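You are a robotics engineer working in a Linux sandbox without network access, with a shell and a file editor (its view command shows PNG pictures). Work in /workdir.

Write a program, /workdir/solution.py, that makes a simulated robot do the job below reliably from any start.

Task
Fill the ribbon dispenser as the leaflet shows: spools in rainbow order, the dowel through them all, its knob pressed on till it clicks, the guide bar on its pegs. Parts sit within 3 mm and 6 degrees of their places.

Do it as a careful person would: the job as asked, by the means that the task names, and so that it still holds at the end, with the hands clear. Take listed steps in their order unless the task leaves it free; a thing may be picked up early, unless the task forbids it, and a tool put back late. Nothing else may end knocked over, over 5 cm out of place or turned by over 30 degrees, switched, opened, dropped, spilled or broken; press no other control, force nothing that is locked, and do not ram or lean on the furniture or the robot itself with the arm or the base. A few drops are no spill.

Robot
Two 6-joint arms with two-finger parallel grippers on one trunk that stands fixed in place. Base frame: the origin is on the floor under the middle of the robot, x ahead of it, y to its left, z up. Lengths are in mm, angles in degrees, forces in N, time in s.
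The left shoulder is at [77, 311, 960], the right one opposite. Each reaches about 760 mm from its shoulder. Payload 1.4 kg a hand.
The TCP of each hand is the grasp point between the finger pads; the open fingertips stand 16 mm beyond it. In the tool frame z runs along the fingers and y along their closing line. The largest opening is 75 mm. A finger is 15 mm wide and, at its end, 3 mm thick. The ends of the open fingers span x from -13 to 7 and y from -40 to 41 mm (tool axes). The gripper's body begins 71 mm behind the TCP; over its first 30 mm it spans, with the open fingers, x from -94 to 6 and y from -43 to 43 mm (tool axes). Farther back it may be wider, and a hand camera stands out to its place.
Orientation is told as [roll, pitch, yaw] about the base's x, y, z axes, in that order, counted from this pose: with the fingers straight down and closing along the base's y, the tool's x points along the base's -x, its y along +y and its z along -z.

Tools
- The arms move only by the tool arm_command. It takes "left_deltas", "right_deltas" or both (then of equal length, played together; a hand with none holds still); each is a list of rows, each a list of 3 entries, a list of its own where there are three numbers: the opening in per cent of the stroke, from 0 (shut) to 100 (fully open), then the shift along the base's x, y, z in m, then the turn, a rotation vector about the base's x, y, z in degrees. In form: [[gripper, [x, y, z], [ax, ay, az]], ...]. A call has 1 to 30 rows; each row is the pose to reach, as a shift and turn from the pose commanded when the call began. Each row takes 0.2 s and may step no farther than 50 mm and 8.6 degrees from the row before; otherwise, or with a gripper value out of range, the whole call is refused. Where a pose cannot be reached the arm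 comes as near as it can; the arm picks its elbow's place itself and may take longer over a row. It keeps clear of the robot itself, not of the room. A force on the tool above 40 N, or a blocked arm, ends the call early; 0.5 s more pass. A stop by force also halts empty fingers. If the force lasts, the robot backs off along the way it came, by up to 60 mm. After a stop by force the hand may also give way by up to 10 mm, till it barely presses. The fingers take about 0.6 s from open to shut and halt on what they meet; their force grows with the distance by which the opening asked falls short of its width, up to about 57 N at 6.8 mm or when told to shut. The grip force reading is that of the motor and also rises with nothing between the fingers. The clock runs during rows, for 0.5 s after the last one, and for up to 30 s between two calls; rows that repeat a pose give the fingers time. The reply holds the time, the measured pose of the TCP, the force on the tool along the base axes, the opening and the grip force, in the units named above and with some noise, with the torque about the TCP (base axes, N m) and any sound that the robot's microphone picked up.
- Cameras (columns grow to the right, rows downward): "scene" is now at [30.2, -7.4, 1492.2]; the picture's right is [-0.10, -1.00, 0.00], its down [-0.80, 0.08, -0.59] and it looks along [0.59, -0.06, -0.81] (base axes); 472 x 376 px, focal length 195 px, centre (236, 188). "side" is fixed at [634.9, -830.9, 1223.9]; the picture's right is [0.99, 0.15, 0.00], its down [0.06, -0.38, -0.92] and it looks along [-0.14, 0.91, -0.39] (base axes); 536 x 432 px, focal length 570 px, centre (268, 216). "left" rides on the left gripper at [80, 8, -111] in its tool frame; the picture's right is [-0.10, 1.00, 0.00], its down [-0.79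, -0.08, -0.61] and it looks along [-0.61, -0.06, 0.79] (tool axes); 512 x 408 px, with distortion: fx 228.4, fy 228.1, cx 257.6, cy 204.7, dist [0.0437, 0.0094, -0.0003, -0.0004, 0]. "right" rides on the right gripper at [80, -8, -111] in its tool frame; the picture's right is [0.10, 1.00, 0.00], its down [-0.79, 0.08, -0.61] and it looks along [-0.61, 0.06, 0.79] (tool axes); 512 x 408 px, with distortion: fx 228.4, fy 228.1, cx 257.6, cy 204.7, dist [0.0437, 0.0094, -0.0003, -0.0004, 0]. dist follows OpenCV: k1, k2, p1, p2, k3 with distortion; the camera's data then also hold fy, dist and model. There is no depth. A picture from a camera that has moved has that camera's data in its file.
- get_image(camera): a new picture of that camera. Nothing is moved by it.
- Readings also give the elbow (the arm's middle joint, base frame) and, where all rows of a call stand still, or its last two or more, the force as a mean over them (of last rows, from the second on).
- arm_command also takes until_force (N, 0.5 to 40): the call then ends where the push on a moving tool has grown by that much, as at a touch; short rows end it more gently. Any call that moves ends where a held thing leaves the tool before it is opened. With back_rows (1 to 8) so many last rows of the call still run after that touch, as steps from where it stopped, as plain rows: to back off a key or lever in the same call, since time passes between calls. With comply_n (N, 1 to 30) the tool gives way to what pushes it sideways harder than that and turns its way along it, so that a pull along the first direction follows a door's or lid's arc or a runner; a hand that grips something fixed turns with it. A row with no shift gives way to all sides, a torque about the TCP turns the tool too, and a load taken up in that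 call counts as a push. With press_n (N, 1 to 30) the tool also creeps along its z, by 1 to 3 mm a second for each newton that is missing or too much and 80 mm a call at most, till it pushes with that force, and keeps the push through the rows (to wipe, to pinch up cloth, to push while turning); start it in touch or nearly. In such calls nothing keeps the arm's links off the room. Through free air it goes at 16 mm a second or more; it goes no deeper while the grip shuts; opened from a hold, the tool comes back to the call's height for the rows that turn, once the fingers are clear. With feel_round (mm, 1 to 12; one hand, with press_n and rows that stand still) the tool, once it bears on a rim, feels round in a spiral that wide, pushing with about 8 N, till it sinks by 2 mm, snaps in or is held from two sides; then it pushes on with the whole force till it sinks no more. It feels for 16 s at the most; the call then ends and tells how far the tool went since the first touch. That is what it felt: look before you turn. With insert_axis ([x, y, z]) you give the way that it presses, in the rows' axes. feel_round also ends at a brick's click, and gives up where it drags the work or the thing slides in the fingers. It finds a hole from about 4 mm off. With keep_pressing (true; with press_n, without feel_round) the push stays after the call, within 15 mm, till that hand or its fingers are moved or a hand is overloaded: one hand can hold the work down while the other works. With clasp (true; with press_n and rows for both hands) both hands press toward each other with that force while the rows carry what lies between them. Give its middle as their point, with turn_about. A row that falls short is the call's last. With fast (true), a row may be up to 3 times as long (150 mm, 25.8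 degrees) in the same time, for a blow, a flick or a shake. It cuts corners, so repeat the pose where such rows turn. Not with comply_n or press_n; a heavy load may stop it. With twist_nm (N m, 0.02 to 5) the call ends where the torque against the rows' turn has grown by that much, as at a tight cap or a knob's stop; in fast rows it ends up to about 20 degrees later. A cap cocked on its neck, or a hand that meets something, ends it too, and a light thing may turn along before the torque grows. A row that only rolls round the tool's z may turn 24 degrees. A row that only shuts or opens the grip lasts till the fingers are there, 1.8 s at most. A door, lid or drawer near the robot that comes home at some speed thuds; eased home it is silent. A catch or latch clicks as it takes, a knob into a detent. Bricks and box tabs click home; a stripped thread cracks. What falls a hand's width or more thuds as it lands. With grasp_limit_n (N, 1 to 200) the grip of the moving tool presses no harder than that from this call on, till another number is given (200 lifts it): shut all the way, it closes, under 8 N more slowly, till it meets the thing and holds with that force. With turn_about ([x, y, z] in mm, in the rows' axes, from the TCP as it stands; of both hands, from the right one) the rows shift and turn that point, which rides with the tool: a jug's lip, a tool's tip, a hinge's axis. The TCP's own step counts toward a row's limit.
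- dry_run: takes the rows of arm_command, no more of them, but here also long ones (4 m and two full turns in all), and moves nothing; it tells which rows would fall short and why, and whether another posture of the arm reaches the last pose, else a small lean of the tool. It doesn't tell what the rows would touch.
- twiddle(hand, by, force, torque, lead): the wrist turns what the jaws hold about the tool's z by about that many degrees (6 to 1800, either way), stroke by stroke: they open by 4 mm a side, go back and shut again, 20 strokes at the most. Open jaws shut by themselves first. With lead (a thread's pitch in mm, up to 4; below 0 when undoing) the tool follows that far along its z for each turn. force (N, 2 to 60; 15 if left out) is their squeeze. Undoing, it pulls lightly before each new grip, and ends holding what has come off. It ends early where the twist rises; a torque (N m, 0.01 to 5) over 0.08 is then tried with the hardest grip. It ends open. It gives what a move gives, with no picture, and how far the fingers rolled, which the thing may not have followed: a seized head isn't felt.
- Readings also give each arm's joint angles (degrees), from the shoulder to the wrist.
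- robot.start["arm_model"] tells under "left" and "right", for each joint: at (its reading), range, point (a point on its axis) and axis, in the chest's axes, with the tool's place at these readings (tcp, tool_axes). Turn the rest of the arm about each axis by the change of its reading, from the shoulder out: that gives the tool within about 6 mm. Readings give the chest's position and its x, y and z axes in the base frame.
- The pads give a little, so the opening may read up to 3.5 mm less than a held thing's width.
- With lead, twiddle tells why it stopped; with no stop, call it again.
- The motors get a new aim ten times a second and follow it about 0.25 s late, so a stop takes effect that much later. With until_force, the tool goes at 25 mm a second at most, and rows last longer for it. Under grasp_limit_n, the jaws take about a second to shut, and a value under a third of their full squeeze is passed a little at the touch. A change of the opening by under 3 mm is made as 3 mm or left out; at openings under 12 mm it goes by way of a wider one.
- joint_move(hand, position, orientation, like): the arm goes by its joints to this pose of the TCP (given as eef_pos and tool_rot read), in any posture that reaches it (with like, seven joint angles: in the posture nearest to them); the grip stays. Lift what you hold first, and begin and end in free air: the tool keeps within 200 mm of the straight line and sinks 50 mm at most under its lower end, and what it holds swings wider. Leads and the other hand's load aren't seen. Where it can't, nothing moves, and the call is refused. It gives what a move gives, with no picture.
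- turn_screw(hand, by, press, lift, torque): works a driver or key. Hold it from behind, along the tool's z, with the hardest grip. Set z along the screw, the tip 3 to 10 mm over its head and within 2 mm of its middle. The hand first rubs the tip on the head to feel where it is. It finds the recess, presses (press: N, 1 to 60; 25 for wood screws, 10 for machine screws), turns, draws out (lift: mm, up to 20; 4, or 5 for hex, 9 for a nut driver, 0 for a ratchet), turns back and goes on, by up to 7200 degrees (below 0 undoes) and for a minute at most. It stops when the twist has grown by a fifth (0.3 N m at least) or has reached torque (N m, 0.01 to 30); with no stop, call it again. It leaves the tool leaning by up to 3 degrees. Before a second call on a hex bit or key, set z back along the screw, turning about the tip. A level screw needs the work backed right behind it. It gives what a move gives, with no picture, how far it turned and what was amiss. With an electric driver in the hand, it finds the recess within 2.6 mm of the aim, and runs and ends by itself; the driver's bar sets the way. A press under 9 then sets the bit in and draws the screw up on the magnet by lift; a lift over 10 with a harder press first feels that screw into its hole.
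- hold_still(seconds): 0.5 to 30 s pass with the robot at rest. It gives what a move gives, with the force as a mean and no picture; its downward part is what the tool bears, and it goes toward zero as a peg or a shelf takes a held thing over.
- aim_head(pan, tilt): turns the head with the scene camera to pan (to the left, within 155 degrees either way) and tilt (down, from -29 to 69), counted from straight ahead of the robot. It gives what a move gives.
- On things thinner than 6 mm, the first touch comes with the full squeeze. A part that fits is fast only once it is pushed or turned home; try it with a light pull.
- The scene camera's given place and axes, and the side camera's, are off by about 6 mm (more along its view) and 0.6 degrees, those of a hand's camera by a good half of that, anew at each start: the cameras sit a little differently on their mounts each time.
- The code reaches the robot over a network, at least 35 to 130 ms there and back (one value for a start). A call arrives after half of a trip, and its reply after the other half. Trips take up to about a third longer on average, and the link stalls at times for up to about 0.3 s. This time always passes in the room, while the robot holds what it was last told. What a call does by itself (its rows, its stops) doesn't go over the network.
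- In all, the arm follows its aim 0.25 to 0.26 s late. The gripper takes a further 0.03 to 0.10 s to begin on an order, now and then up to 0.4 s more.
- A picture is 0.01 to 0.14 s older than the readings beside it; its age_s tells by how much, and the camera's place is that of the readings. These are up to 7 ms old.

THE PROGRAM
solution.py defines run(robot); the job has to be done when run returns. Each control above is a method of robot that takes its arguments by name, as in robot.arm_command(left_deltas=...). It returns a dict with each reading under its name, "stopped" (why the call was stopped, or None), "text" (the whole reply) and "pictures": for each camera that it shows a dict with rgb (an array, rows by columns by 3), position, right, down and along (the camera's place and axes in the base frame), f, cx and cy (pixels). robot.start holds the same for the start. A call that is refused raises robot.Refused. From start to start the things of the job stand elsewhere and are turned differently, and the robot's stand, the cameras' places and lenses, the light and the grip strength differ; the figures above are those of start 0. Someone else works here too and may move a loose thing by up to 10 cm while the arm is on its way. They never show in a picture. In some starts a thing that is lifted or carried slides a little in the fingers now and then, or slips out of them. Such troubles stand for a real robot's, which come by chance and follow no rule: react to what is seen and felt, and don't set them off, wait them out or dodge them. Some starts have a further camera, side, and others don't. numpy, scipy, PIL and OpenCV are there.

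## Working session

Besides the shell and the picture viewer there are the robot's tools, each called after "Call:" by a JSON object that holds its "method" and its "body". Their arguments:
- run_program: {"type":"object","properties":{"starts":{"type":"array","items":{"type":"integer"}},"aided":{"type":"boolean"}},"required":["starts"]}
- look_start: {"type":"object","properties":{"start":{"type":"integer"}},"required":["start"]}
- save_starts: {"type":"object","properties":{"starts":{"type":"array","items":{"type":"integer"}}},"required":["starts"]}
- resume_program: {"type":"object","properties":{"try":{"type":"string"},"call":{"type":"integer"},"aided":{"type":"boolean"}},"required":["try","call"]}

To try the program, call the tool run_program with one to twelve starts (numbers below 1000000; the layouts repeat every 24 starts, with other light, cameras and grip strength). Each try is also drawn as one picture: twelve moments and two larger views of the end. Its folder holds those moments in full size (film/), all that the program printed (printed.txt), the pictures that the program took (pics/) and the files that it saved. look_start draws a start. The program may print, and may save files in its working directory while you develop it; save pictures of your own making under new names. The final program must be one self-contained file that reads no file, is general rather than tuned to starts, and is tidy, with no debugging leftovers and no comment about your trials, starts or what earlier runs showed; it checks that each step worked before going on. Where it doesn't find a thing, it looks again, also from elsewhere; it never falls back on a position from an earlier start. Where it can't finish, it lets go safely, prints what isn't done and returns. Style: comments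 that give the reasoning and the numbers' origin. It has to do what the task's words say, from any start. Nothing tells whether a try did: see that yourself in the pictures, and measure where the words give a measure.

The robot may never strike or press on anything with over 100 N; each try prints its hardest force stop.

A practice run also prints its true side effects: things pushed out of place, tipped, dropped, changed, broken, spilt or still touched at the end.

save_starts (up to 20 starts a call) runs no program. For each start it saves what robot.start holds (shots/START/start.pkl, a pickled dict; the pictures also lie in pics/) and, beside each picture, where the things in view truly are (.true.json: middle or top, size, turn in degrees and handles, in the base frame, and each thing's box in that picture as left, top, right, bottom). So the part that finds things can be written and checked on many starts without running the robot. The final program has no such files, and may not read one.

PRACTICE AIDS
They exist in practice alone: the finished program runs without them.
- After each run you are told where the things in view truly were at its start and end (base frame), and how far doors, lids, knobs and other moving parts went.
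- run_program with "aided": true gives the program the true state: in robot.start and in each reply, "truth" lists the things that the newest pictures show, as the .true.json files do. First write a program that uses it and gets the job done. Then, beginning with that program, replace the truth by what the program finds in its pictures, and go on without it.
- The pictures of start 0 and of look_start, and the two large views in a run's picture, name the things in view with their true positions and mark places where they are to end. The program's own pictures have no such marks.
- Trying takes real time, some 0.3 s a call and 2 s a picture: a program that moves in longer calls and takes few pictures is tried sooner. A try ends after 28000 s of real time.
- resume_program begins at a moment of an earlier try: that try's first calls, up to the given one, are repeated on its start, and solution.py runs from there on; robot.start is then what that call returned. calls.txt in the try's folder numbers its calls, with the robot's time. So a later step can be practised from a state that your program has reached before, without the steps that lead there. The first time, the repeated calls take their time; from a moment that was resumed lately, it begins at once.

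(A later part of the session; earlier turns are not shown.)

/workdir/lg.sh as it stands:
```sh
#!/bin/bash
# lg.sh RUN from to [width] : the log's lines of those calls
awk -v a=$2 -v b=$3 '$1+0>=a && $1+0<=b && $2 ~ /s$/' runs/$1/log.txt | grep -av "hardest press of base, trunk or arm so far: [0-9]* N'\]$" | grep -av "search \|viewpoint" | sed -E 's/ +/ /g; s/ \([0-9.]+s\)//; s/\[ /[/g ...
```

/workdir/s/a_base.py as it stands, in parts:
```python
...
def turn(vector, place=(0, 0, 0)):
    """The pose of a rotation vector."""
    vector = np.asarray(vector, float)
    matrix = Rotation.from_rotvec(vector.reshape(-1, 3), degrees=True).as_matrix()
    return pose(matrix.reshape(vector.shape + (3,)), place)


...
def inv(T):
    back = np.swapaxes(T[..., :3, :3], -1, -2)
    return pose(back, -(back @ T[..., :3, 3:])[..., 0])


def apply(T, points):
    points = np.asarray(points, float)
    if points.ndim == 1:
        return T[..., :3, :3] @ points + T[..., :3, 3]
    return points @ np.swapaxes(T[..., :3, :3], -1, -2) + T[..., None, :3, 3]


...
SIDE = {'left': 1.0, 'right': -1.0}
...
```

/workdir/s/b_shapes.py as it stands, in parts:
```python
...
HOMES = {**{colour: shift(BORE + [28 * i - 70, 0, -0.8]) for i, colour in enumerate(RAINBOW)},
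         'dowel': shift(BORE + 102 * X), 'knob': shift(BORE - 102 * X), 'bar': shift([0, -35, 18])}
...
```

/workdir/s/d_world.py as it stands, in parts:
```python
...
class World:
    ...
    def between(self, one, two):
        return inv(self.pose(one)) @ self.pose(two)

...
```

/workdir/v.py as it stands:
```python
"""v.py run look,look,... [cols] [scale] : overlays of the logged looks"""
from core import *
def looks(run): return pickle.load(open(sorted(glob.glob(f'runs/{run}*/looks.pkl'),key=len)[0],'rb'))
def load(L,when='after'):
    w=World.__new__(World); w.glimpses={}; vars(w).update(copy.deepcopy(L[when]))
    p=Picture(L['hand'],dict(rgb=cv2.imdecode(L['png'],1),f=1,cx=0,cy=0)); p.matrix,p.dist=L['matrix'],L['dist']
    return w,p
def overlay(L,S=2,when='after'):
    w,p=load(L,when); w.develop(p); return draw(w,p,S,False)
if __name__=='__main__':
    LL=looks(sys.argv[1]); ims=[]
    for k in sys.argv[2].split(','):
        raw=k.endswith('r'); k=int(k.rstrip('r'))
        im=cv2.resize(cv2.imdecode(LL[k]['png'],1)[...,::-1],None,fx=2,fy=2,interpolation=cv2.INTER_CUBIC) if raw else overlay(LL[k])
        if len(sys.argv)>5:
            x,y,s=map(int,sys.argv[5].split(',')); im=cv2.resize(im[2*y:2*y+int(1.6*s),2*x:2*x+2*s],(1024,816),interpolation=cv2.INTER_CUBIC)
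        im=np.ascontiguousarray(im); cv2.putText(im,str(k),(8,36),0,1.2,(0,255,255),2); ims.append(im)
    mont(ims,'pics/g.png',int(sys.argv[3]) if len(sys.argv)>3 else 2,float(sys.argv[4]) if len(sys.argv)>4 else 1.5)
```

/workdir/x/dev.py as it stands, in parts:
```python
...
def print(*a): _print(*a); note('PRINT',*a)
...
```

Call:
{"method": "run_program", "body": {"starts": [110,112,113,114,115,116,117,118,119,120,121,122], "aided": true}}

```text
start 110: the program ran to its end; ended at 642 s after 263 calls; force stops 0; side effects: none; picture: runs/024_start110/film.png
truly, at the start (base frame, mm): dispenser cradle middle [511.0, 68.0, 773.0], turned -57.0 degrees; red satin spool middle [469.0, -195.0, 774.0], turned -160.0 degrees; orange satin spool middle [388.0, 360.0, 774.0], turned -166.0 degrees; yellow satin spool middle [414.0, 255.0, 774.0], turned 14.0 degrees; green satin spool middle [450.0, -144.0, 774.0], turned 20.0 degrees; blue satin spool middle [401.0, 308.0, 774.0], turned -166.0 degrees; purple satin spool middle [487.0, -246.0, 774.0], turned 20.0 degrees; spool dowel middle [681.0, -161.0, 759.0], turned -57.0 degrees; guide bar middle [403.0, 31.0, 750.0], turned -50.0 degrees; end knob middle [522.0, 329.0, 750.0], turned 89.0 degrees; spool holder middle [401.0, 308.0, 749.0], turned -76.0 degrees; grooved post middle [507.0, -548.0, 814.0], turned -79.0 degrees; grooved post middle [558.0, -538.0, 814.0], turned -79.0 degrees; grooved post middle [609.0, -528.0, 814.0], turned -79.0 degrees; post stand middle [583.0, -533.0, 751.0], turned 11.0 degrees; spool holder middle [469.0, -195.0, 749.0], turned -70.0 degrees
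truly, at the end (base frame, mm): dispenser cradle middle [509.0, 83.0, 773.0], turned -71.0 degrees; red satin spool middle [496.0, 154.0, 777.0], turned 19.0 degrees; orange satin spool middle [506.0, 128.0, 777.0], turned 19.0 degrees; yellow satin spool middle [515.0, 100.0, 777.0], turned -161.0 degrees; green satin spool middle [524.0, 74.0, 777.0], turned 20.0 degrees; blue satin spool middle [534.0, 47.0, 777.0], turned 19.0 degrees; purple satin spool middle [543.0, 21.0, 777.0], turned 19.0 degrees; spool dowel middle [521.0, 83.0, 776.0], turned -161.0 degrees; guide bar middle [476.0, 72.0, 758.0], turned -71.0 degrees; end knob middle [485.0, 184.0, 776.0], turned -161.0 degrees; spool holder middle [399.0, 307.0, 749.0], turned -76.0 degrees; spool holder middle [467.0, -196.0, 749.0], turned -71.0 degrees; grooved post middle [507.0, -548.0, 814.0], turned -79.0 degrees; grooved post middle [558.0, -538.0, 814.0], turned -79.0 degrees
dowel [0.7 0. ] at 437s
knob [0. 0.] at 569s
bar [0.4 0.7] at 632s
The dispenser is filled.
real 1710s, 84 looks, 263 calls

start 112: the program ran to its end; ended at 860 s after 320 calls; force stops 0; side effects: none; picture: runs/024_start112/film.png
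truly, at the start (base frame, mm): dispenser cradle middle [376.0, 406.0, 773.0], turned -20.0 degrees; red satin spool middle [512.0, 224.0, 774.0], turned -95.0 degrees; orange satin spool middle [48.0, 519.0, 774.0], turned -102.0 degrees; yellow satin spool middle [153.0, 497.0, 774.0], turned 78.0 degrees; green satin spool middle [458.0, 229.0, 774.0], turned 84.0 degrees; blue satin spool middle [101.0, 508.0, 774.0], turned -102.0 degrees; purple satin spool middle [566.0, 219.0, 774.0], turned 84.0 degrees; spool dowel middle [651.0, 386.0, 759.0], turned 19.0 degrees; guide bar middle [298.0, 366.0, 750.0], turned -28.0 degrees; spool holder middle [101.0, 508.0, 749.0], turned -12.0 degrees; ribbon dispenser leaflet middle [528.0, 661.0, 873.0], turned -33.0 degrees; spool holder middle [512.0, 224.0, 749.0], turned -6.0 degrees; dowel rest middle [654.0, 386.0, 751.0], turned -8.0 degrees
truly, at the end (base frame, mm): dispenser cradle middle [339.0, 402.0, 773.0], turned -36.0 degrees; red satin spool middle [288.0, 452.0, 777.0], turned 54.0 degrees; orange satin spool middle [310.0, 435.0, 777.0], turned -125.0 degrees; yellow satin spool middle [333.0, 419.0, 777.0], turned -125.0 degrees; green satin spool middle [357.0, 402.0, 777.0], turned -127.0 degrees; blue satin spool middle [379.0, 387.0, 777.0], turned 55.0 degrees; purple satin spool middle [402.0, 370.0, 777.0], turned -125.0 degrees; spool dowel middle [348.0, 408.0, 776.0], turned 54.0 degrees; guide bar middle [413.0, 490.0, 750.0], turned -23.0 degrees; end knob middle [230.0, 496.0, 750.0], turned -136.0 degrees; spool holder middle [99.0, 504.0, 749.0], turned -12.0 degrees; spool holder middle [512.0, 224.0, 749.0], turned -6.0 degrees
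dowel: the dowel is stuck 37 mm short
dowel [0.7 0.1] at 475s
knob: the knob does not go home
knob: no place to put the knob down
knob: no place to put the knob down
knob: no place to put the knob down
knob: no place to put the knob down
knob: no place to put the knob down
knob: no place to put the knob down
knob: no place to put the knob down
knob: given up
Not done: knob, bar
real 2346s, 114 looks, 320 calls

start 113: the program ran to its end; ended at 723 s after 300 calls; force stops 0; side effects: none; picture: runs/024_start113/film.png
truly, at the start (base frame, mm): dispenser cradle middle [398.0, 398.0, 773.0], turned -22.0 degrees; red satin spool middle [555.0, 193.0, 774.0], turned -126.0 degrees; orange satin spool middle [201.0, 550.0, 774.0], turned -105.0 degrees; yellow satin spool middle [305.0, 521.0, 774.0], turned 75.0 degrees; green satin spool middle [512.0, 225.0, 774.0], turned 54.0 degrees; blue satin spool middle [253.0, 535.0, 774.0], turned -105.0 degrees; purple satin spool middle [599.0, 161.0, 774.0], turned 54.0 degrees; spool dowel middle [655.0, 333.0, 759.0], turned 8.0 degrees; guide bar middle [368.0, 302.0, 750.0], turned -20.0 degrees; end knob middle [219.0, 619.0, 750.0], turned 116.0 degrees; spool holder middle [253.0, 535.0, 749.0], turned -15.0 degrees; spool holder middle [555.0, 193.0, 749.0], turned -36.0 degrees; dowel rest middle [658.0, 332.0, 751.0], turned -19.0 degrees
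truly, at the end (base frame, mm): dispenser cradle middle [387.0, 402.0, 773.0], turned -20.0 degrees; red satin spool middle [324.0, 437.0, 777.0], turned -110.0 degrees; orange satin spool middle [351.0, 427.0, 777.0], turned -110.0 degrees; yellow satin spool middle [378.0, 417.0, 777.0], turned -110.0 degrees; green satin spool middle [403.0, 408.0, 777.0], turned 70.0 degrees; blue satin spool middle [429.0, 398.0, 777.0], turned -110.0 degrees; purple satin spool middle [456.0, 388.0, 777.0], turned -111.0 degrees; spool dowel middle [395.0, 411.0, 776.0], turned 70.0 degrees; guide bar middle [375.0, 369.0, 758.0], turned -20.0 degrees; end knob middle [294.0, 448.0, 776.0], turned -110.0 degrees; spool holder middle [252.0, 534.0, 749.0], turned -15.0 degrees
dowel [0.7 0. ] at 424s
knob [0. 0.] at 614s
bar [0.4 0.8] at 709s
The dispenser is filled.
real 1995s, 106 looks, 300 calls

start 114: the program ran to its end; ended at 454 s after 189 calls; force stops 0; side effects: none; picture: runs/024_start114/film.png
truly, at the start (base frame, mm): dispenser cradle middle [427.0, 458.0, 773.0], turned -26.0 degrees; red satin spool middle [618.0, 260.0, 774.0], turned -135.0 degrees; orange satin spool middle [109.0, 551.0, 774.0], turned -90.0 degrees; yellow satin spool middle [217.0, 551.0, 774.0], turned 90.0 degrees; green satin spool middle [580.0, 299.0, 774.0], turned 44.0 degrees; blue satin spool middle [163.0, 551.0, 774.0], turned -90.0 degrees; purple satin spool middle [655.0, 221.0, 774.0], turned 44.0 degrees; spool dowel middle [669.0, 423.0, 759.0], turned -7.0 degrees; guide bar middle [261.0, 438.0, 750.0], turned -7.0 degrees; end knob middle [327.0, 576.0, 750.0], turned -27.0 degrees; spool holder middle [163.0, 551.0, 749.0],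 turned 0.0 degrees
truly, at the end (base frame, mm): dispenser cradle middle [424.0, 456.0, 773.0], turned -28.0 degrees; red satin spool middle [367.0, 499.0, 777.0], turned -118.0 degrees; orange satin spool middle [391.0, 486.0, 777.0], turned 62.0 degrees; yellow satin spool middle [416.0, 472.0, 777.0], turned 62.0 degrees; green satin spool middle [441.0, 459.0, 777.0], turned -118.0 degrees; blue satin spool middle [466.0, 446.0, 777.0], turned 62.0 degrees; purple satin spool middle [490.0, 433.0, 777.0], turned -118.0 degrees; spool dowel middle [433.0, 464.0, 776.0], turned 62.0 degrees; guide bar middle [261.0, 438.0, 750.0], turned -7.0 degrees; spool holder middle [163.0, 549.0, 749.0], turned 1.0 degrees
dowel [1.1 0. ] at 412s
knob: the hands can not reach both ends of the dowel
knob: the hands can not reach both ends of the dowel
knob: the hands can not reach both ends of the dowel
knob: the hands can not reach both ends of the dowel
knob: the hands can not reach both ends of the dowel
knob: the hands can not reach both ends of the dowel
knob: the hands can not reach both ends of the dowel
knob: the hands can not reach both ends of the dowel
knob: given up
Not done: knob, bar
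real 1705s, 71 looks, 189 calls

start 115: the program ran to its end; ended at 709 s after 300 calls; force stops 0; side effects: none; picture: runs/024_start115/film.png
truly, at the start (base frame, mm): dispenser cradle middle [530.0, 143.0, 773.0], turned -89.0 degrees; red satin spool middle [521.0, -109.0, 774.0], turned -143.0 degrees; orange satin spool middle [408.0, 441.0, 774.0], turned 173.0 degrees; yellow satin spool middle [395.0, 334.0, 774.0], turned -7.0 degrees; green satin spool middle [489.0, -66.0, 774.0], turned 37.0 degrees; blue satin spool middle [401.0, 388.0, 774.0], turned 173.0 degrees; purple satin spool middle [554.0, -152.0, 774.0], turned 37.0 degrees; spool dowel middle [686.0, -9.0, 759.0], turned -36.0 degrees; guide bar middle [430.0, 150.0, 750.0], turned -89.0 degrees; end knob middle [351.0, 275.0, 750.0], turned 176.0 degrees; spool holder middle [521.0, -109.0, 749.0], turned -53.0 degrees; spool holder middle [401.0, 388.0, 749.0], turned -97.0 degrees; dowel rest middle [688.0, -12.0, 751.0], turned -64.0 degrees; grooved post middle [542.0, -442.0, 814.0], turned -79.0 degrees
truly, at the end (base frame, mm): dispenser cradle middle [529.0, 145.0, 773.0], turned -76.0 degrees; red satin spool middle [523.0, 217.0, 777.0], turned 14.0 degrees; orange satin spool middle [530.0, 190.0, 777.0], turned 14.0 degrees; yellow satin spool middle [537.0, 162.0, 777.0], turned 13.0 degrees; green satin spool middle [543.0, 134.0, 777.0], turned 14.0 degrees; blue satin spool middle [550.0, 108.0, 777.0], turned 14.0 degrees; purple satin spool middle [556.0, 80.0, 777.0], turned 14.0 degrees; spool dowel middle [541.0, 144.0, 776.0], turned 14.0 degrees; guide bar middle [495.0, 137.0, 758.0], turned -76.0 degrees; end knob middle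 [516.0, 248.0, 776.0], turned 14.0 degrees; spool holder middle [399.0, 388.0, 749.0], turned -97.0 degrees; grooved post middle [542.0, -442.0, 814.0], turned -79.0 degrees; grooved post middle [593.0, -432.0, 814.0], turned -79.0 degrees
dowel [0.8 0. ] at 458s
knob: the fingers shut to 0 mm on the knob
knob: the knob was not seen where it was expected
knob [0. 0.] at 640s
bar [0.6 0.3] at 699s
The dispenser is filled.
real 1912s, 96 looks, 300 calls

start 116: the program ran to its end; ended at 634 s after 270 calls; force stops 0; side effects: none; picture: runs/024_start116/film.png
truly, at the start (base frame, mm): dispenser cradle middle [480.0, 73.0, 773.0], turned -70.0 degrees; red satin spool middle [480.0, -147.0, 774.0], turned -131.0 degrees; orange satin spool middle [412.0, 336.0, 774.0], turned -136.0 degrees; yellow satin spool middle [486.0, 258.0, 774.0], turned 44.0 degrees; green satin spool middle [440.0, -111.0, 774.0], turned 48.0 degrees; blue satin spool middle [449.0, 297.0, 774.0], turned -136.0 degrees; purple satin spool middle [520.0, -183.0, 774.0], turned 48.0 degrees; spool dowel middle [684.0, -156.0, 759.0], turned -60.0 degrees; guide bar middle [376.0, 94.0, 750.0], turned -73.0 degrees; end knob middle [366.0, 441.0, 750.0], turned -62.0 degrees; grooved post middle [507.0, -548.0, 814.0], turned -79.0 degrees; grooved post middle [558.0, -538.0, 814.0], turned -79.0 degrees; spool holder middle [449.0, 297.0, 749.0], turned -46.0 degrees; grooved post middle [609.0, -528.0, 814.0], turned -79.0 degrees; post stand middle [583.0, -533.0, 751.0], turned 11.0 degrees; grooved post middle [660.0, -518.0, 814.0], turned -79.0 degrees
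truly, at the end (base frame, mm): dispenser cradle middle [489.0, 79.0, 773.0], turned -71.0 degrees; red satin spool middle [477.0, 148.0, 777.0], turned 19.0 degrees; orange satin spool middle [486.0, 122.0, 777.0], turned -161.0 degrees; yellow satin spool middle [495.0, 96.0, 777.0], turned 19.0 degrees; green satin spool middle [504.0, 69.0, 777.0], turned 19.0 degrees; blue satin spool middle [513.0, 43.0, 777.0], turned 19.0 degrees; purple satin spool middle [521.0, 16.0, 777.0], turned 19.0 degrees; spool dowel middle [501.0, 78.0, 776.0], turned 19.0 degrees; guide bar middle [455.0, 67.0, 758.0], turned -71.0 degrees; end knob middle [467.0, 179.0, 776.0], turned 19.0 degrees; spool holder middle [447.0, 295.0, 749.0], turned -46.0 degrees; grooved post middle [507.0, -548.0, 814.0], turned -79.0 degrees; spool holder middle [479.0, -148.0, 749.0], turned -42.0 degrees; grooved post middle [558.0, -538.0, 814.0], turned -79.0 degrees
dowel [0.5 0.1] at 392s
knob [0. 0.] at 528s
bar [0.6 0.7] at 622s
The dispenser is filled.
real 1774s, 90 looks, 270 calls

start 117: the program ran to its end; ended at 674 s after 276 calls; force stops 0; side effects: none; picture: runs/024_start117/film.png
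truly, at the start (base frame, mm): dispenser cradle middle [537.0, 79.0, 773.0], turned -89.0 degrees; red satin spool middle [535.0, -169.0, 774.0], turned -159.0 degrees; orange satin spool middle [497.0, 387.0, 774.0], turned 157.0 degrees; yellow satin spool middle [456.0, 287.0, 774.0], turned -23.0 degrees; green satin spool middle [515.0, -119.0, 774.0], turned 21.0 degrees; blue satin spool middle [477.0, 337.0, 774.0], turned 157.0 degrees; purple satin spool middle [554.0, -220.0, 774.0], turned 21.0 degrees; spool dowel middle [685.0, -111.0, 759.0], turned -40.0 degrees; guide bar middle [475.0, 46.0, 750.0], turned -83.0 degrees; end knob middle [505.0, 228.0, 750.0], turned -55.0 degrees; spool holder middle [477.0, 337.0, 749.0], turned -113.0 degrees; grooved post middle [577.0, -548.0, 814.0], turned -79.0 degrees; grooved post middle [629.0, -538.0, 814.0], turned -79.0 degrees; grooved post middle [680.0, -528.0, 814.0], turned -79.0 degrees; spool holder middle [535.0, -169.0, 749.0], turned -69.0 degrees; post stand middle [654.0, -533.0, 751.0], turned 11.0 degrees
truly, at the end (base frame, mm): dispenser cradle middle [532.0, 95.0, 773.0], turned -92.0 degrees; red satin spool middle [546.0, 165.0, 777.0], turned -2.0 degrees; orange satin spool middle [545.0, 137.0, 777.0], turned -2.0 degrees; yellow satin spool middle [544.0, 109.0, 777.0], turned -2.0 degrees; green satin spool middle [543.0, 81.0, 777.0], turned 178.0 degrees; blue satin spool middle [543.0, 53.0, 777.0], turned -2.0 degrees; purple satin spool middle [542.0, 24.0, 777.0], turned -2.0 degrees; spool dowel middle [543.0, 89.0, 776.0], turned -2.0 degrees; guide bar middle [497.0, 96.0, 758.0], turned -92.0 degrees; end knob middle [546.0, 196.0, 776.0], turned -2.0 degrees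; spool holder middle [475.0, 337.0, 749.0], turned -114.0 degrees; spool holder middle [535.0, -169.0, 749.0], turned -69.0 degrees
dowel: the dowel is stuck 31 mm short
dowel: the dowel lies otherwise than planned
dowel [0.6 0. ] at 508s
knob [0. 0.] at 600s
bar [0.7 1.6] at 662s
The dispenser is filled.
real 1859s, 90 looks, 276 calls

start 118: the program ran to its end; ended at 730 s after 302 calls; force stops 0; side effects: none; picture: runs/024_start118/film.png
truly, at the start (base frame, mm): dispenser cradle middle [486.0, 124.0, 773.0], turned -94.0 degrees; red satin spool middle [528.0, -164.0, 774.0], turned -173.0 degrees; orange satin spool middle [375.0, 438.0, 774.0], turned -179.0 degrees; yellow satin spool middle [377.0, 330.0, 774.0], turned 1.0 degrees; green satin spool middle [522.0, -110.0, 774.0], turned 6.0 degrees; blue satin spool middle [376.0, 384.0, 774.0], turned -179.0 degrees; purple satin spool middle [534.0, -217.0, 774.0], turned 6.0 degrees; spool dowel middle [652.0, -29.0, 759.0], turned -25.0 degrees; guide bar middle [395.0, 136.0, 750.0], turned -81.0 degrees; end knob middle [578.0, 453.0, 750.0], turned 139.0 degrees; grooved post middle [507.0, -477.0, 814.0], turned -79.0 degrees; spool holder middle [376.0, 384.0, 749.0], turned -89.0 degrees; grooved post middle [558.0, -467.0, 814.0], turned -79.0 degrees; grooved post middle [609.0, -457.0, 814.0], turned -79.0 degrees; post stand middle [583.0, -462.0, 751.0], turned 11.0 degrees; crown frame middle [568.0, -603.0, 749.0], turned -74.0 degrees
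truly, at the end (base frame, mm): dispenser cradle middle [484.0, 130.0, 773.0], turned -81.0 degrees; red satin spool middle [484.0, 200.0, 777.0], turned 9.0 degrees; orange satin spool middle [488.0, 174.0, 777.0], turned -171.0 degrees; yellow satin spool middle [493.0, 145.0, 777.0], turned -171.0 degrees; green satin spool middle [498.0, 118.0, 777.0], turned 9.0 degrees; blue satin spool middle [502.0, 90.0, 777.0], turned 9.0 degrees; purple satin spool middle [506.0, 63.0, 777.0], turned -171.0 degrees; spool dowel middle [496.0, 128.0, 776.0], turned 9.0 degrees; guide bar middle [450.0, 124.0, 758.0], turned -81.0 degrees; end knob middle [479.0, 233.0, 776.0], turned -171.0 degrees; spool holder middle [372.0, 384.0, 749.0], turned -88.0 degrees; grooved post middle [507.0, -477.0, 814.0], turned -79.0 degrees; grooved post middle [558.0, -467.0, 814.0], turned -79.0 degrees; spool holder middle [526.0, -164.0, 749.0], turned -84.0 degrees; grooved post middle [609.0, -457.0, 814.0], turned -79.0 degrees
purple: the right hand is at the end of its reach
purple: the right hand is at the end of its reach
dowel [1.1 0. ] at 526s
knob [0. 0.] at 658s
bar [1.  0.3] at 717s
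The dispenser is filled.
real 1955s, 101 looks, 302 calls

start 119: the program ran to its end; ended at 944 s after 366 calls; force stops 0; side effects: none; picture: runs/024_start119/film.png
truly, at the start (base frame, mm): dispenser cradle middle [389.0, 375.0, 773.0], turned -43.0 degrees; red satin spool middle [585.0, 184.0, 774.0], turned -145.0 degrees; orange satin spool middle [145.0, 527.0, 774.0], turned -125.0 degrees; yellow satin spool middle [233.0, 465.0, 774.0], turned 55.0 degrees; green satin spool middle [554.0, 229.0, 774.0], turned 35.0 degrees; blue satin spool middle [189.0, 496.0, 774.0], turned -125.0 degrees; purple satin spool middle [616.0, 140.0, 774.0], turned 35.0 degrees; spool dowel middle [700.0, 370.0, 759.0], turned -6.0 degrees; guide bar middle [372.0, 292.0, 750.0], turned -49.0 degrees; end knob middle [317.0, 600.0, 750.0], turned -39.0 degrees; spool holder middle [189.0, 496.0, 749.0], turned -35.0 degrees; spool holder middle [585.0, 184.0, 749.0], turned -55.0 degrees
truly, at the end (base frame, mm): dispenser cradle middle [386.0, 387.0, 773.0], turned -42.0 degrees; red satin spool middle [340.0, 443.0, 777.0], turned -132.0 degrees; orange satin spool middle [361.0, 424.0, 777.0], turned -132.0 degrees; yellow satin spool middle [382.0, 405.0, 777.0], turned -132.0 degrees; green satin spool middle [403.0, 387.0, 777.0], turned 48.0 degrees; blue satin spool middle [423.0, 368.0, 777.0], turned -132.0 degrees; purple satin spool middle [444.0, 349.0, 777.0], turned -132.0 degrees; spool dowel middle [396.0, 392.0, 776.0], turned 48.0 degrees; guide bar middle [362.0, 361.0, 758.0], turned -42.0 degrees; end knob middle [316.0, 464.0, 776.0], turned 48.0 degrees; spool holder middle [187.0, 493.0, 749.0], turned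 -35.0 degrees
blue: the left hand was stopped (row 2 (row 2: the arm would meet the robot's body; short by 8.0 mm and 0.0 degrees))
blue: the left hand was stopped (row 2 (row 2: the arm would meet the robot's body; short by 10.0 mm and 0.0 degrees))
dowel: the left hand is at the end of its reach
dowel [0.8 0. ] at 505s
knob: the cradle was not seen where it was expected
knob: the cradle was not seen where it was expected
knob [0. 0.] at 834s
bar [0.5 0.8] at 933s
The dispenser is filled.
real 2389s, 123 looks, 366 calls

start 120: the program ran to its end; ended at 736 s after 304 calls; force stops 0; side effects: none; picture: runs/024_start120/film.png
truly, at the start (base frame, mm): dispenser cradle middle [554.0, 48.0, 773.0], turned -107.0 degrees; red satin spool middle [529.0, -202.0, 774.0], turned -166.0 degrees; orange satin spool middle [478.0, 309.0, 774.0], turned -180.0 degrees; yellow satin spool middle [478.0, 201.0, 774.0], turned 0.0 degrees; green satin spool middle [516.0, -150.0, 774.0], turned 13.0 degrees; blue satin spool middle [478.0, 255.0, 774.0], turned 180.0 degrees; purple satin spool middle [541.0, -255.0, 774.0], turned 13.0 degrees; spool dowel middle [710.0, -91.0, 759.0], turned -68.0 degrees; guide bar middle [456.0, 40.0, 750.0], turned -76.0 degrees; end knob middle [599.0, 302.0, 750.0], turned 172.0 degrees; grooved post middle [577.0, -548.0, 814.0], turned -79.0 degrees; spool holder middle [478.0, 255.0, 749.0], turned -90.0 degrees; grooved post middle [629.0, -538.0, 814.0], turned -79.0 degrees; spool holder middle [529.0, -202.0, 749.0], turned -77.0 degrees; grooved post middle [680.0, -528.0, 814.0], turned -79.0 degrees; post stand middle [654.0, -533.0, 751.0], turned 11.0 degrees
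truly, at the end (base frame, mm): dispenser cradle middle [552.0, 56.0, 773.0], turned -93.0 degrees; red satin spool middle [567.0, 125.0, 777.0], turned -3.0 degrees; orange satin spool middle [565.0, 98.0, 777.0], turned -3.0 degrees; yellow satin spool middle [563.0, 70.0, 777.0], turned -3.0 degrees; green satin spool middle [563.0, 41.0, 777.0], turned -3.0 degrees; blue satin spool middle [560.0, 14.0, 777.0], turned -3.0 degrees; purple satin spool middle [559.0, -14.0, 777.0], turned -3.0 degrees; spool dowel middle [563.0, 51.0, 776.0], turned -3.0 degrees; guide bar middle [517.0, 57.0, 758.0], turned 87.0 degrees; end knob middle [569.0, 158.0, 776.0], turned -3.0 degrees; spool holder middle [476.0, 255.0, 749.0], turned -90.0 degrees; spool holder middle [529.0, -202.0, 749.0], turned -77.0 degrees
dowel [1.1 0. ] at 486s
knob [0. 0.] at 649s
bar [0.4 0.2] at 725s
The dispenser is filled.
real 1985s, 100 looks, 304 calls

start 121: the program ran to its end; ended at 916 s after 401 calls; force stops 0; side effects: none; picture: runs/024_start121/film.png
truly, at the start (base frame, mm): dispenser cradle middle [498.0, 187.0, 773.0], turned -86.0 degrees; red satin spool middle [491.0, -77.0, 774.0], turned -157.0 degrees; orange satin spool middle [443.0, 445.0, 774.0], turned 177.0 degrees; yellow satin spool middle [436.0, 337.0, 774.0], turned -3.0 degrees; green satin spool middle [470.0, -27.0, 774.0], turned 23.0 degrees; blue satin spool middle [440.0, 391.0, 774.0], turned 176.0 degrees; purple satin spool middle [512.0, -126.0, 774.0], turned 23.0 degrees; spool dowel middle [675.0, 4.0, 759.0], turned -47.0 degrees; guide bar middle [424.0, 123.0, 750.0], turned -85.0 degrees; end knob middle [597.0, 491.0, 750.0], turned -51.0 degrees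; grooved post middle [542.0, -442.0, 814.0], turned -79.0 degrees; grooved post middle [593.0, -432.0, 814.0], turned -79.0 degrees; spool holder middle [440.0, 391.0, 749.0], turned -93.0 degrees; grooved post middle [644.0, -422.0, 814.0], turned -79.0 degrees; post stand middle [619.0, -427.0, 751.0], turned 11.0 degrees; crown frame middle [603.0, -567.0, 749.0], turned -74.0 degrees
truly, at the end (base frame, mm): dispenser cradle middle [528.0, 204.0, 773.0], turned -81.0 degrees; red satin spool middle [527.0, 276.0, 777.0], turned -171.0 degrees; orange satin spool middle [532.0, 248.0, 777.0], turned -171.0 degrees; yellow satin spool middle [536.0, 221.0, 777.0], turned -171.0 degrees; green satin spool middle [541.0, 193.0, 777.0], turned -171.0 degrees; blue satin spool middle [545.0, 164.0, 777.0], turned -171.0 degrees; purple satin spool middle [550.0, 138.0, 777.0], turned -171.0 degrees; spool dowel middle [539.0, 202.0, 776.0], turned 9.0 degrees; guide bar middle [493.0, 199.0, 758.0], turned -80.0 degrees; end knob middle [522.0, 307.0, 776.0], turned 9.0 degrees; spool holder middle [437.0, 391.0, 749.0], turned -94.0 degrees; grooved post middle [542.0, -442.0, 814.0], turned -79.0 degrees; grooved post middle [593.0, -432.0, 814.0], turned -79.0 degrees
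dowel: the tip did not find the hole
dowel: the tip did not find the hole
dowel [0.9 0. ] at 692s
knob: the knob lies otherwise than planned
knob [0. 0.] at 838s
bar [0.7 0.4] at 905s
The dispenser is filled.
real 2418s, 162 looks, 401 calls

start 122: the program ran to its end; ended at 826 s after 340 calls; force stops 0; side effects: none; picture: runs/024_start122/film.png
truly, at the start (base frame, mm): dispenser cradle middle [368.0, 359.0, 773.0], turned -30.0 degrees; red satin spool middle [569.0, 200.0, 774.0], turned -146.0 degrees; orange satin spool middle [62.0, 558.0, 774.0], turned -150.0 degrees; yellow satin spool middle [116.0, 464.0, 774.0], turned 30.0 degrees; green satin spool middle [539.0, 245.0, 774.0], turned 34.0 degrees; blue satin spool middle [89.0, 511.0, 774.0], turned -151.0 degrees; purple satin spool middle [599.0, 155.0, 774.0], turned 34.0 degrees; spool dowel middle [588.0, 383.0, 759.0], turned -10.0 degrees; guide bar middle [398.0, 243.0, 750.0], turned -43.0 degrees; end knob middle [125.0, 681.0, 750.0], turned -164.0 degrees; spool holder middle [89.0, 511.0, 749.0], turned -60.0 degrees; spool holder middle [569.0, 200.0, 749.0], turned -56.0 degrees; ribbon dispenser leaflet middle [477.0, 670.0, 873.0], turned -34.0 degrees
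truly, at the end (base frame, mm): dispenser cradle middle [361.0, 355.0, 773.0], turned -30.0 degrees; red satin spool middle [305.0, 400.0, 777.0], turned -120.0 degrees; orange satin spool middle [329.0, 386.0, 777.0], turned -120.0 degrees; yellow satin spool middle [353.0, 372.0, 777.0], turned 60.0 degrees; green satin spool middle [378.0, 358.0, 777.0], turned -120.0 degrees; blue satin spool middle [402.0, 344.0, 777.0], turned -120.0 degrees; purple satin spool middle [427.0, 330.0, 777.0], turned -120.0 degrees; spool dowel middle [370.0, 362.0, 776.0], turned -120.0 degrees; guide bar middle [343.0, 325.0, 758.0], turned -30.0 degrees; end knob middle [277.0, 415.0, 776.0], turned -120.0 degrees; spool holder middle [86.0, 509.0, 749.0], turned -60.0 degrees
dowel: the dowel is stuck 2 mm short
dowel [1.2 0. ] at 456s
knob: the cradle was not seen where it was expected
knob [0. 0.] at 736s
bar [0.5 2. ] at 817s
The dispenser is filled.
real 2174s, 119 looks, 340 calls
```

```bash
cd /workdir; export OMP_NUM_THREADS=1; n=$(grep -a "CHECKPOINT dowel" runs/024_start112/log.txt | awk '{print $1}'); ./lg.sh 024_start112 $n 320 170 | grep -av "slide\|approach\|park" | head -90
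```

```text
206 475s look#67 l ('dowel',) cra 0.89/116, bar 0.95/44, dow 0.71/24
206 475s CHECKPOINT dowel
206 475s PRINT dowel [0.7 0.1] at 475s
206 475s swing
206 475s fetch bar
208 509s close_on left bar 16 0
210 512s look#68 l ('bar',) cra 0.79/131 !15, bar 0.76/234, dow 0.53/17
212 516s look#69 l ('bar',) cra 0.90/116, bar 0.77/237, dow 0.56/18
214 521s set_grip l 0 -> 15.1
215 524s set_down left
216 524s look#70 l ('bar',) cra 0.80/148, bar 0.96/177
218 532s look#71 l ('bar',) bar 0.98/177
220 537s let_go left 23.1
221 538s set_grip l 23.1 -> 23.2
223 541s look#72 l ('bar',) cra 0.79/67, bar 0.76/236
223 541s grip_dowel [(<<run_path>.Grasps object at 0x7fbfa6550690>, [(array([[0.99, 0.11, 0. , -49.25],
223 541s close_on left dowel 22 0
225 546s look#73 l ('dowel',) cra 0.90/108, bar 0.98/95, dow 0.74/23
227 549s look#74 l ('dowel',) cra 0.89/117, bar 0.99/94, dow 0.74/19
229 553s set_grip l 0 -> 20.7
230 553s look#75 l ('cradle',) cra 0.91/116, bar 1.00/92
233 558s look#76 l ('cradle',) cra 0.91/112, bar 0.96/46
233 558s let_go left 30.7
234 560s set_grip l 30.7 -> 30.8
236 562s look#77 l ('dowel',) cra 0.92/110, bar 1.00/65, dow 0.73/26
236 562s inspect cradle
238 566s look#78 l ('cradle',) cra 0.88/141, bar 0.97/104, dow 0.83/23
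238 566s fetch knob ['left']
238 566s inspect knob
241 572s look#79 l ('knob',) cra 0.86/72, bar 0.90/70, dow 0.70/20, kno 1.00/21
241 572s close_on left knob 22 0
243 583s look#80 l ('knob',) cra 0.54/48, bar 0.67/15, kno 0.70/20
245 586s look#81 l ('knob',) cra 0.51/35, kno 0.73/22
247 590s set_grip l 0 -> 20.4
248 592s seat_for knob held [1.3 0. 7.4] axis [0.77 0. 0.63] seat [-102. 11. 37.]
253 608s look#82 l ('cradle',) cra 0.95/106 !20, bar 1.00/100, dow 0.71/17, kno 1.00/19
255 610s look#83 l ('knob',) cra 0.94/101, bar 1.00/85, kno 1.00/16
258 619s look#84 r ('cradle', 'knob') cra 0.86/187, bar 0.90/70, kno 1.00/14
258 619s watch knob out -24.7 org [2.9 2.1] tip [2.9 2. ] sd [0.2 0.23 0.39] cradle [350.7 388.8] TRUE [-24.8 1.9 1.8]
258 619s grip_dowel ['right'] [(<<run_path>.Grasps object at 0x7fbfa6550690>, [])] 20.0
258 619s close_on right dowel 22 0
260 624s look#85 r ('dowel',) cra 0.80/109, dow 0.89/18
262 627s look#86 r ('dowel',) cra 0.72/115, dow 0.61/18
264 632s set_grip r 0 -> 20.7
265 632s look#87 r ('cradle',) cra 0.61/102, 
266 632s look#88 l ('knob',) cra 0.93/105, bar 1.00/90, dow 0.53/19, kno 1.00/16
268 636s look#89 l ('knob', 'cradle') cra 0.94/109, bar 0.99/94, kno 1.00/14
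269 644s hook l knob at [-9.6 4.3 -3.2] TRUE [-10.2 3.9 -3.2]
271 648s look#90 l ('knob', 'cradle') cra 0.96/116, bar 0.99/97, kno 1.00/21
272 648s look#91 r ('cradle',) cra 0.72/104, 
272 648s knob_out 11.7 knob at [-7.7 4.8 -2.2] TRUE [-8. 4.3 -2.2]
274 652s look#92 l ('knob', 'cradle') cra 0.95/99, bar 1.00/88, dow 0.53/15, kno 1.00/14
275 660s hook l knob at [-9.8 4.5 -2.8] TRUE [-10.5 6.7 -2.2]
277 665s look#93 l ('knob', 'cradle') cra 0.94/108, bar 1.00/98, kno 0.93/15
278 665s look#94 r ('cradle',) cra 0.71/100, 
278 665s knob_out 13.5 knob at [-8.3 4.7 -1.4] TRUE [-7.9 4.8 -1.2]
280 668s look#95 l ('knob', 'cradle') cra 0.90/107, bar 1.00/88, kno 1.00/14
281 675s hook l knob at [-9.4 6.2 -2.9] TRUE [-9.7 7.3 -3.2]
283 680s look#96 l ('knob', 'cradle') cra 0.95/110, bar 1.00/100, kno 1.00/13
284 680s look#97 r ('cradle',) cra 0.75/99, 
284 680s knob_out 17.5 knob at [-8. 6.4 -1.8] TRUE [-8.3 7. -2.2]
286 683s look#98 l ('knob', 'cradle') cra 0.93/104, bar 0.99/87, kno 1.00/18
287 690s hook l knob at [-6.4 0. -1. ] TRUE [-6.5 0.9 -1.2]
289 695s look#99 l ('knob', 'cradle') cra 0.97/98, bar 1.00/99 MISS knob
290 695s look#100 r ('cradle',) cra 0.61/110 !34, 
290 695s knob_out 3.1 knob at [-3.7 -0.6 -0.5] TRUE [-0.9 -0. -1.2]
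290 695s squeeze left 20.0
292 701s squeeze left 25.0
294 706s squeeze left 30.0
297 710s look#101 l ('knob', 'cradle') cra 0.95/97 !65, bar 0.99/98 !21 MISS knob
298 710s look#102 r ('cradle',) cra 0.60/100, 
298 710s knob_out 12.0 knob at [-0.5 0.1 -0.9] TRUE [-1.8 -0.2 -1.2]
300 714s look#103 r ('cradle',) cra 0.70/96, 
300 714s let_go right 30.7
301 716s set_grip r 30.7 -> 30.8
303 719s look#104 r ('dowel',) cra 0.73/122 !102, dow 0.74/19
303 719s PRINT knob: the knob does not go home
303 719s swing
303 719s set_down left
304 719s look#105 l ('knob',) cra 0.94/102, bar 1.00/79, dow 0.56/18, kno 1.00/14
304 719s PRINT knob: no place to put the knob down
305 745s set_down left
306 745s look#106 l ('knob',) cra 0.93/99, bar 1.00/80, kno 1.00/14
306 745s PRINT knob: no place to put the knob down
306 745s swing
306 745s set_down left
307 745s look#107 l ('knob',) cra 0.96/99, bar 0.99/78, kno 1.00/15
307 745s PRINT knob: no place to put the knob down
307 745s set_down left
308 745s look#108 l ('knob',) cra 0.94/98, bar 0.99/77, kno 1.00/15
```

```bash
cd /workdir; export OMP_NUM_THREADS=1; cat > /tmp/kn.py <<'E'
from v import *
run,a,b=sys.argv[1],int(sys.argv[2]),int(sys.argv[3])
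LL={L['n']:L for L in looks(run)}
log=pickle.load(open(f'runs/{run}/log.pkl','rb')); M={(m['n'],m['hand']):m for m in pickle.load(open(f'runs/{run}/moves.pkl','rb'))}
C0=None
for n,f,kw,r in log:
    if not a<=n<=b: continue
    if f=='get_image':
        t={x['name']:x for x in r['truth']}; c=t.get('dispenser cradle')
        if c is None: continue
        C=turn(c['yaw']*Z,[*c['centre'][:2],740]); C0=C if C0 is None else C0; w,_=load(LL[n])
        o=[n,kw['camera'][0],'cradle',(inv(C0)@C)[:2,3].round(0),c['yaw']]
        for k,nm in (('dowel','spool dowel'),('knob','end knob')):
            if nm in t: o+=[k,'true',(apply(inv(C),t[nm]['centre'])-HOMES[k][:3,3]+(98*X if k=='dowel' else 0)).round(1),'est',(w.between('cradle',k)-HOMES[k])[:3,3].round(1)]
        print(*o)
    elif C0 is not None:
        R=C0[:3,:3]
        print(n,'  ',{k[0]:len(v) for k,v in kw.items()},*[f"{h[0]} {((np.array(r[h+'_eef_pos'])-C0[:3,3])@R).round(1)} F{(np.array(r[h+'_wrist_force'])@R).round(0)} o{r[h+'_opening']}" for h in SIDE],r.get('heard',''),r['stopped'] or '')
E
cp /tmp/kn.py kn.py; python3 kn.py 024_start112 258 304 | sed -E 's/ +/ /g; s/\[ /[/g'; python3 v.py 024_start112 87,97,99,100,101,102 3 1 && echo ok
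```

```text
258 r cradle [0. 0.] -36.0 dowel true [0.6 -0.3 -1.2] est [-0.3 -0.2 -0.5] knob true [-24.8 1.9 1.8] est [-24.7 2.9 2.1]
259 {'r': 12} l [-127.3 12.9 45.8] F[-0. 1. 0.] o20.4 r [86.2 -43.7 89.1] F[0. -1. 1.] o37.9 
260 r cradle [0. 0.] -36.0 dowel true [0.6 -0.3 -1.2] est [-0.5 -0.2 -0.2] knob true [-24.8 1.9 1.8] est [-24.7 2.8 1.9]
261 {'r': 9} l [-127.2 12.8 45.8] F[0. 0. 0.] o20.4 r [92.8 -18.9 76.2] F[-0. -1. -0.] o37.9 
262 r cradle [0. 0.] -36.0 dowel true [0.6 -0.3 -1.2] est [-0.6 -0.2 -0.2] knob true [-24.8 1.9 1.8] est [-24.6 2.7 1.9]
263 {'r': 9} l [-127.1 12.6 45.7] F[0. 0. 0.] o20.4 r [88.4 2.3 67.4] F[0. -1. 0.] o37.9 
264 {'r': 1} l [-127.1 12.6 45.7] F[-1. 0. -0.] o20.4 r [88.4 2.9 67.7] F[0. -1. 0.] o20.7 
265 r cradle [0. 0.] -36.0 dowel true [0.6 -0.3 -1.2] est [-0.8 -0. -0.4] knob true [-24.8 1.9 1.8] est [-24.5 1.3 1.8]
266 l cradle [0. 0.] -36.0 dowel true [0.6 -0.3 -1.2] est [-0.2 -0.3 -0.2] knob true [-24.2 1.1 1.8] est [-24.1 2.4 1.8]
267 {'l': 5} l [-119.5 14.1 43.6] F[0. 1. -0.] o20.4 r [88.4 2.9 67.6] F[-0. -1. 1.] o20.7 
268 l cradle [0. 0.] -36.0 dowel true [0.6 -0.3 -1.2] est [-0.2 -0.3 -0.3] knob true [-16.8 2.8 -0.2] est [-16.5 4. -0.1]
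269 {'l': 29, 'r': 29} l [-113.5 14.5 40.4] F[-0. 0. 0.] o20.4 r [87.7 3.8 69.3] F[1. 1. 0.] o20.7 
270 {'l': 20, 'r': 20} l [-111.3 15.3 41.3] F[-1. 1. 0.] o20.4 r [91. 4.4 68.1] F[0. -2. 0.] o20.7 
271 l cradle [0. 0.] -36.0 dowel true [3.6 0.7 -0.2] est [2.3 0.9 0.3] knob true [-8. 4.3 -2.2] est [-7.9 4.9 -2.1]
272 r cradle [0. 0.] -36.0 dowel true [3.6 0.7 -0.2] est [3.5 0.9 0.1] knob true [-8. 4.3 -2.2] est [-7.7 4.8 -2.2]
273 {'l': 6} l [-120.7 13.5 42.7] F[1. 0. 0.] o20.4 r [90.8 4.4 68.2] F[0. -1. -0.] o20.7 
274 l cradle [0. 0.] -36.0 dowel true [3.6 0.7 -0.2] est [2.2 0.8 0.1] knob true [-16.8 2.8 -0.2] est [-16.5 3. -0.7]
275 {'l': 29, 'r': 29} l [-113.8 15.3 40.7] F[-1. 0. 1.] o20.4 r [87.7 4.8 68.9] F[2. -0. 1.] o20.7 
276 {'l': 20, 'r': 20} l [-111.7 15.3 41.7] F[-0. -0. -0.] o20.4 r [90.6 5.4 68.1] F[1. 1. 1.] o20.7 
277 l cradle [0. 1.] -35.0 dowel true [3.5 -0.8 -0.2] est [1.6 0.6 0.1] knob true [-7.9 4.8 -1.2] est [-8.4 4.7 -1.4]
278 r cradle [0. 1.] -35.0 dowel true [3.5 -0.8 -0.2] est [2.2 0.3 -0.1] knob true [-7.9 4.8 -1.2] est [-8.3 4.7 -1.4]
279 {'l': 6} l [-120.4 14.4 43. ] F[0. 1. 0.] o20.4 r [90.6 5.4 67.9] F[1. -0. -0.] o20.7 
280 l cradle [0. 1.] -35.0 dowel true [3.5 -0.8 -0.2] est [2.2 0.3 -0.3] knob true [-16. 4.1 -0.2] est [-16.6 3.7 -0.1]
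281 {'l': 29, 'r': 29} l [-113.2 17.1 40.2] F[-0. -0. -1.] o20.4 r [88.8 6.3 69.8] F[1. 0. -1.] o20.7 
282 {'l': 20, 'r': 20} l [-111.9 17.2 40.5] F[-0. 1. -1.] o20.2 r [91.3 6.2 68.1] F[-1. 1. -1.] o20.7 
283 l cradle [0. 1.] -35.0 dowel true [3.8 0.6 -0.2] est [2.9 0. 0. ] knob true [-8.3 7. -2.2] est [-8. 6.4 -1.8]
284 r cradle [0. 1.] -35.0 dowel true [3.8 0.6 -0.2] est [2.6 -0.2 -0.2] knob true [-8.3 7. -2.2] est [-8. 6.4 -1.8]
285 {'l': 7} l [-120.8 13.5 43.2] F[-1. 1. 0.] o20.2 r [91.2 6. 68. ] F[-0. 1. 1.] o20.7 
286 l cradle [0. 1.] -35.0 dowel true [3.8 0.6 -0.2] est [2.5 -0.3 -0.3] knob true [-16.8 3.5 -0.2] est [-16.8 2.8 0.1]
287 {'l': 29, 'r': 29} l [-110.3 11.2 42. ] F[1. -1. 1.] o20.2 r [86.6 5.5 68.6] F[1. -2. -1.] o20.7 
288 {'l': 20, 'r': 20} l [-109. 10.5 42.2] F[0. 0. -0.] o20.2 r [87. 5.7 68.1] F[-1. 1. -0.] o20.7 
289 l cradle [-3. 1.] -35.0 dowel true [0.8 -0.3 -1.2] est [1.8 -0.3 -0.2] knob true [-0.9 -0. -1.2] est [-1.4 0.3 -0.5]
290 r cradle [-3. 1.] -35.0 dowel true [0.8 -0.3 -1.2] est [-0.6 -0.6 -0. ] knob true [-0.9 -0. -1.2] est [-3.7 -0.6 -0.5]
291 {'l': 22, 'r': 22} l [-108.6 11.1 42. ] F[-2. -0. 0.] o20.2 r [82.1 5.9 68.1] F[1. -4. 1.] o20.7 stopped in row 10 (right hand): the arm was blocked; the commanded pose is now the measured one
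292 {'l': 5, 'r': 5} l [-108.4 11.1 42.1] F[-1. -0. 0.] o20.2 r [83. 6.3 68.5] F[1. -2. 0.] o20.7 
293 {'l': 25, 'r': 25} l [-108.2 11.6 41.7] F[-2. -1. 1.] o20.2 r [82.3 9.2 68.4] F[1. -4. 0.] o20.7 stopped in row 9 (right hand): the arm was blocked; the commanded pose is now the measured one
294 {'l': 5, 'r': 5} l [-108. 11.7 41.8] F[-2. 0. 1.] o20.2 r [83.2 9.2 68.7] F[0. -1. 1.] o20.7 
295 {'l': 29, 'r': 29} l [-108.2 12.3 41.7] F[-3. -0. 1.] o20.2 r [82.1 12.3 68.5] F[2. -4. 0.] o20.7 stopped in row 9 (right hand): the arm was blocked; the commanded pose is now the measured one
296 {'l': 5, 'r': 5} l [-108.1 12.2 41.8] F[-1. -1. 1.] o20.2 r [83. 12.6 68.9] F[0. -1. 0.] o20.7 
297 l cradle [-4. 5.] -34.0 dowel true [0.4 0.4 -0.2] est [-1. 1.3 0.4] knob true [-1.8 -0.2 -1.2] est [-0.5 0.2 -0.9]
298 r cradle [-4. 5.] -34.0 dowel true [0.4 0.4 -0.2] est [-0.2 0.8 0.2] knob true [-1.8 -0.2 -1.2] est [-0.5 0.1 -0.9]
299 {'l': 8} l [-130. 12.9 45.3] F[-0. -1. 1.] o20.2 r [81.6 12.3 69.2] F[0. -2. 0.] o20.7 
300 r cradle [-4. 5.] -34.0 dowel true [-1. 0.7 -0.2] est [-1.8 0.3 0.8] knob true [-22.3 1.6 1.8] est [-22.5 0.1 2. ]
301 {'r': 1} l [-130. 12.9 45.3] F[0. 0. 0.] o20.2 r [77.1 12.3 71.9] F[-0. -0. -0.] o30.8 
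302 {'r': 15} l [-130.1 12.9 45.3] F[-0. -1. 0.] o20.2 r [90.7 -27.9 113.5] F[0. 2. -1.] o30.8 
303 r cradle [-7. 3.] -36.0 dowel true [-0.2 -0.9 -1.2] est [-0.6 -0. -0.6] knob true [-19.5 -0.4 1.8] est [-22.6 0.2 2. ]
304 l cradle [-7. 3.] -36.0 dowel true [-0.2 -0.9 -1.2] est [-0.5 0. -0.6] knob true [-19.5 -0.4 1.8] est [-19.8 1.2 2.2]
ok
```

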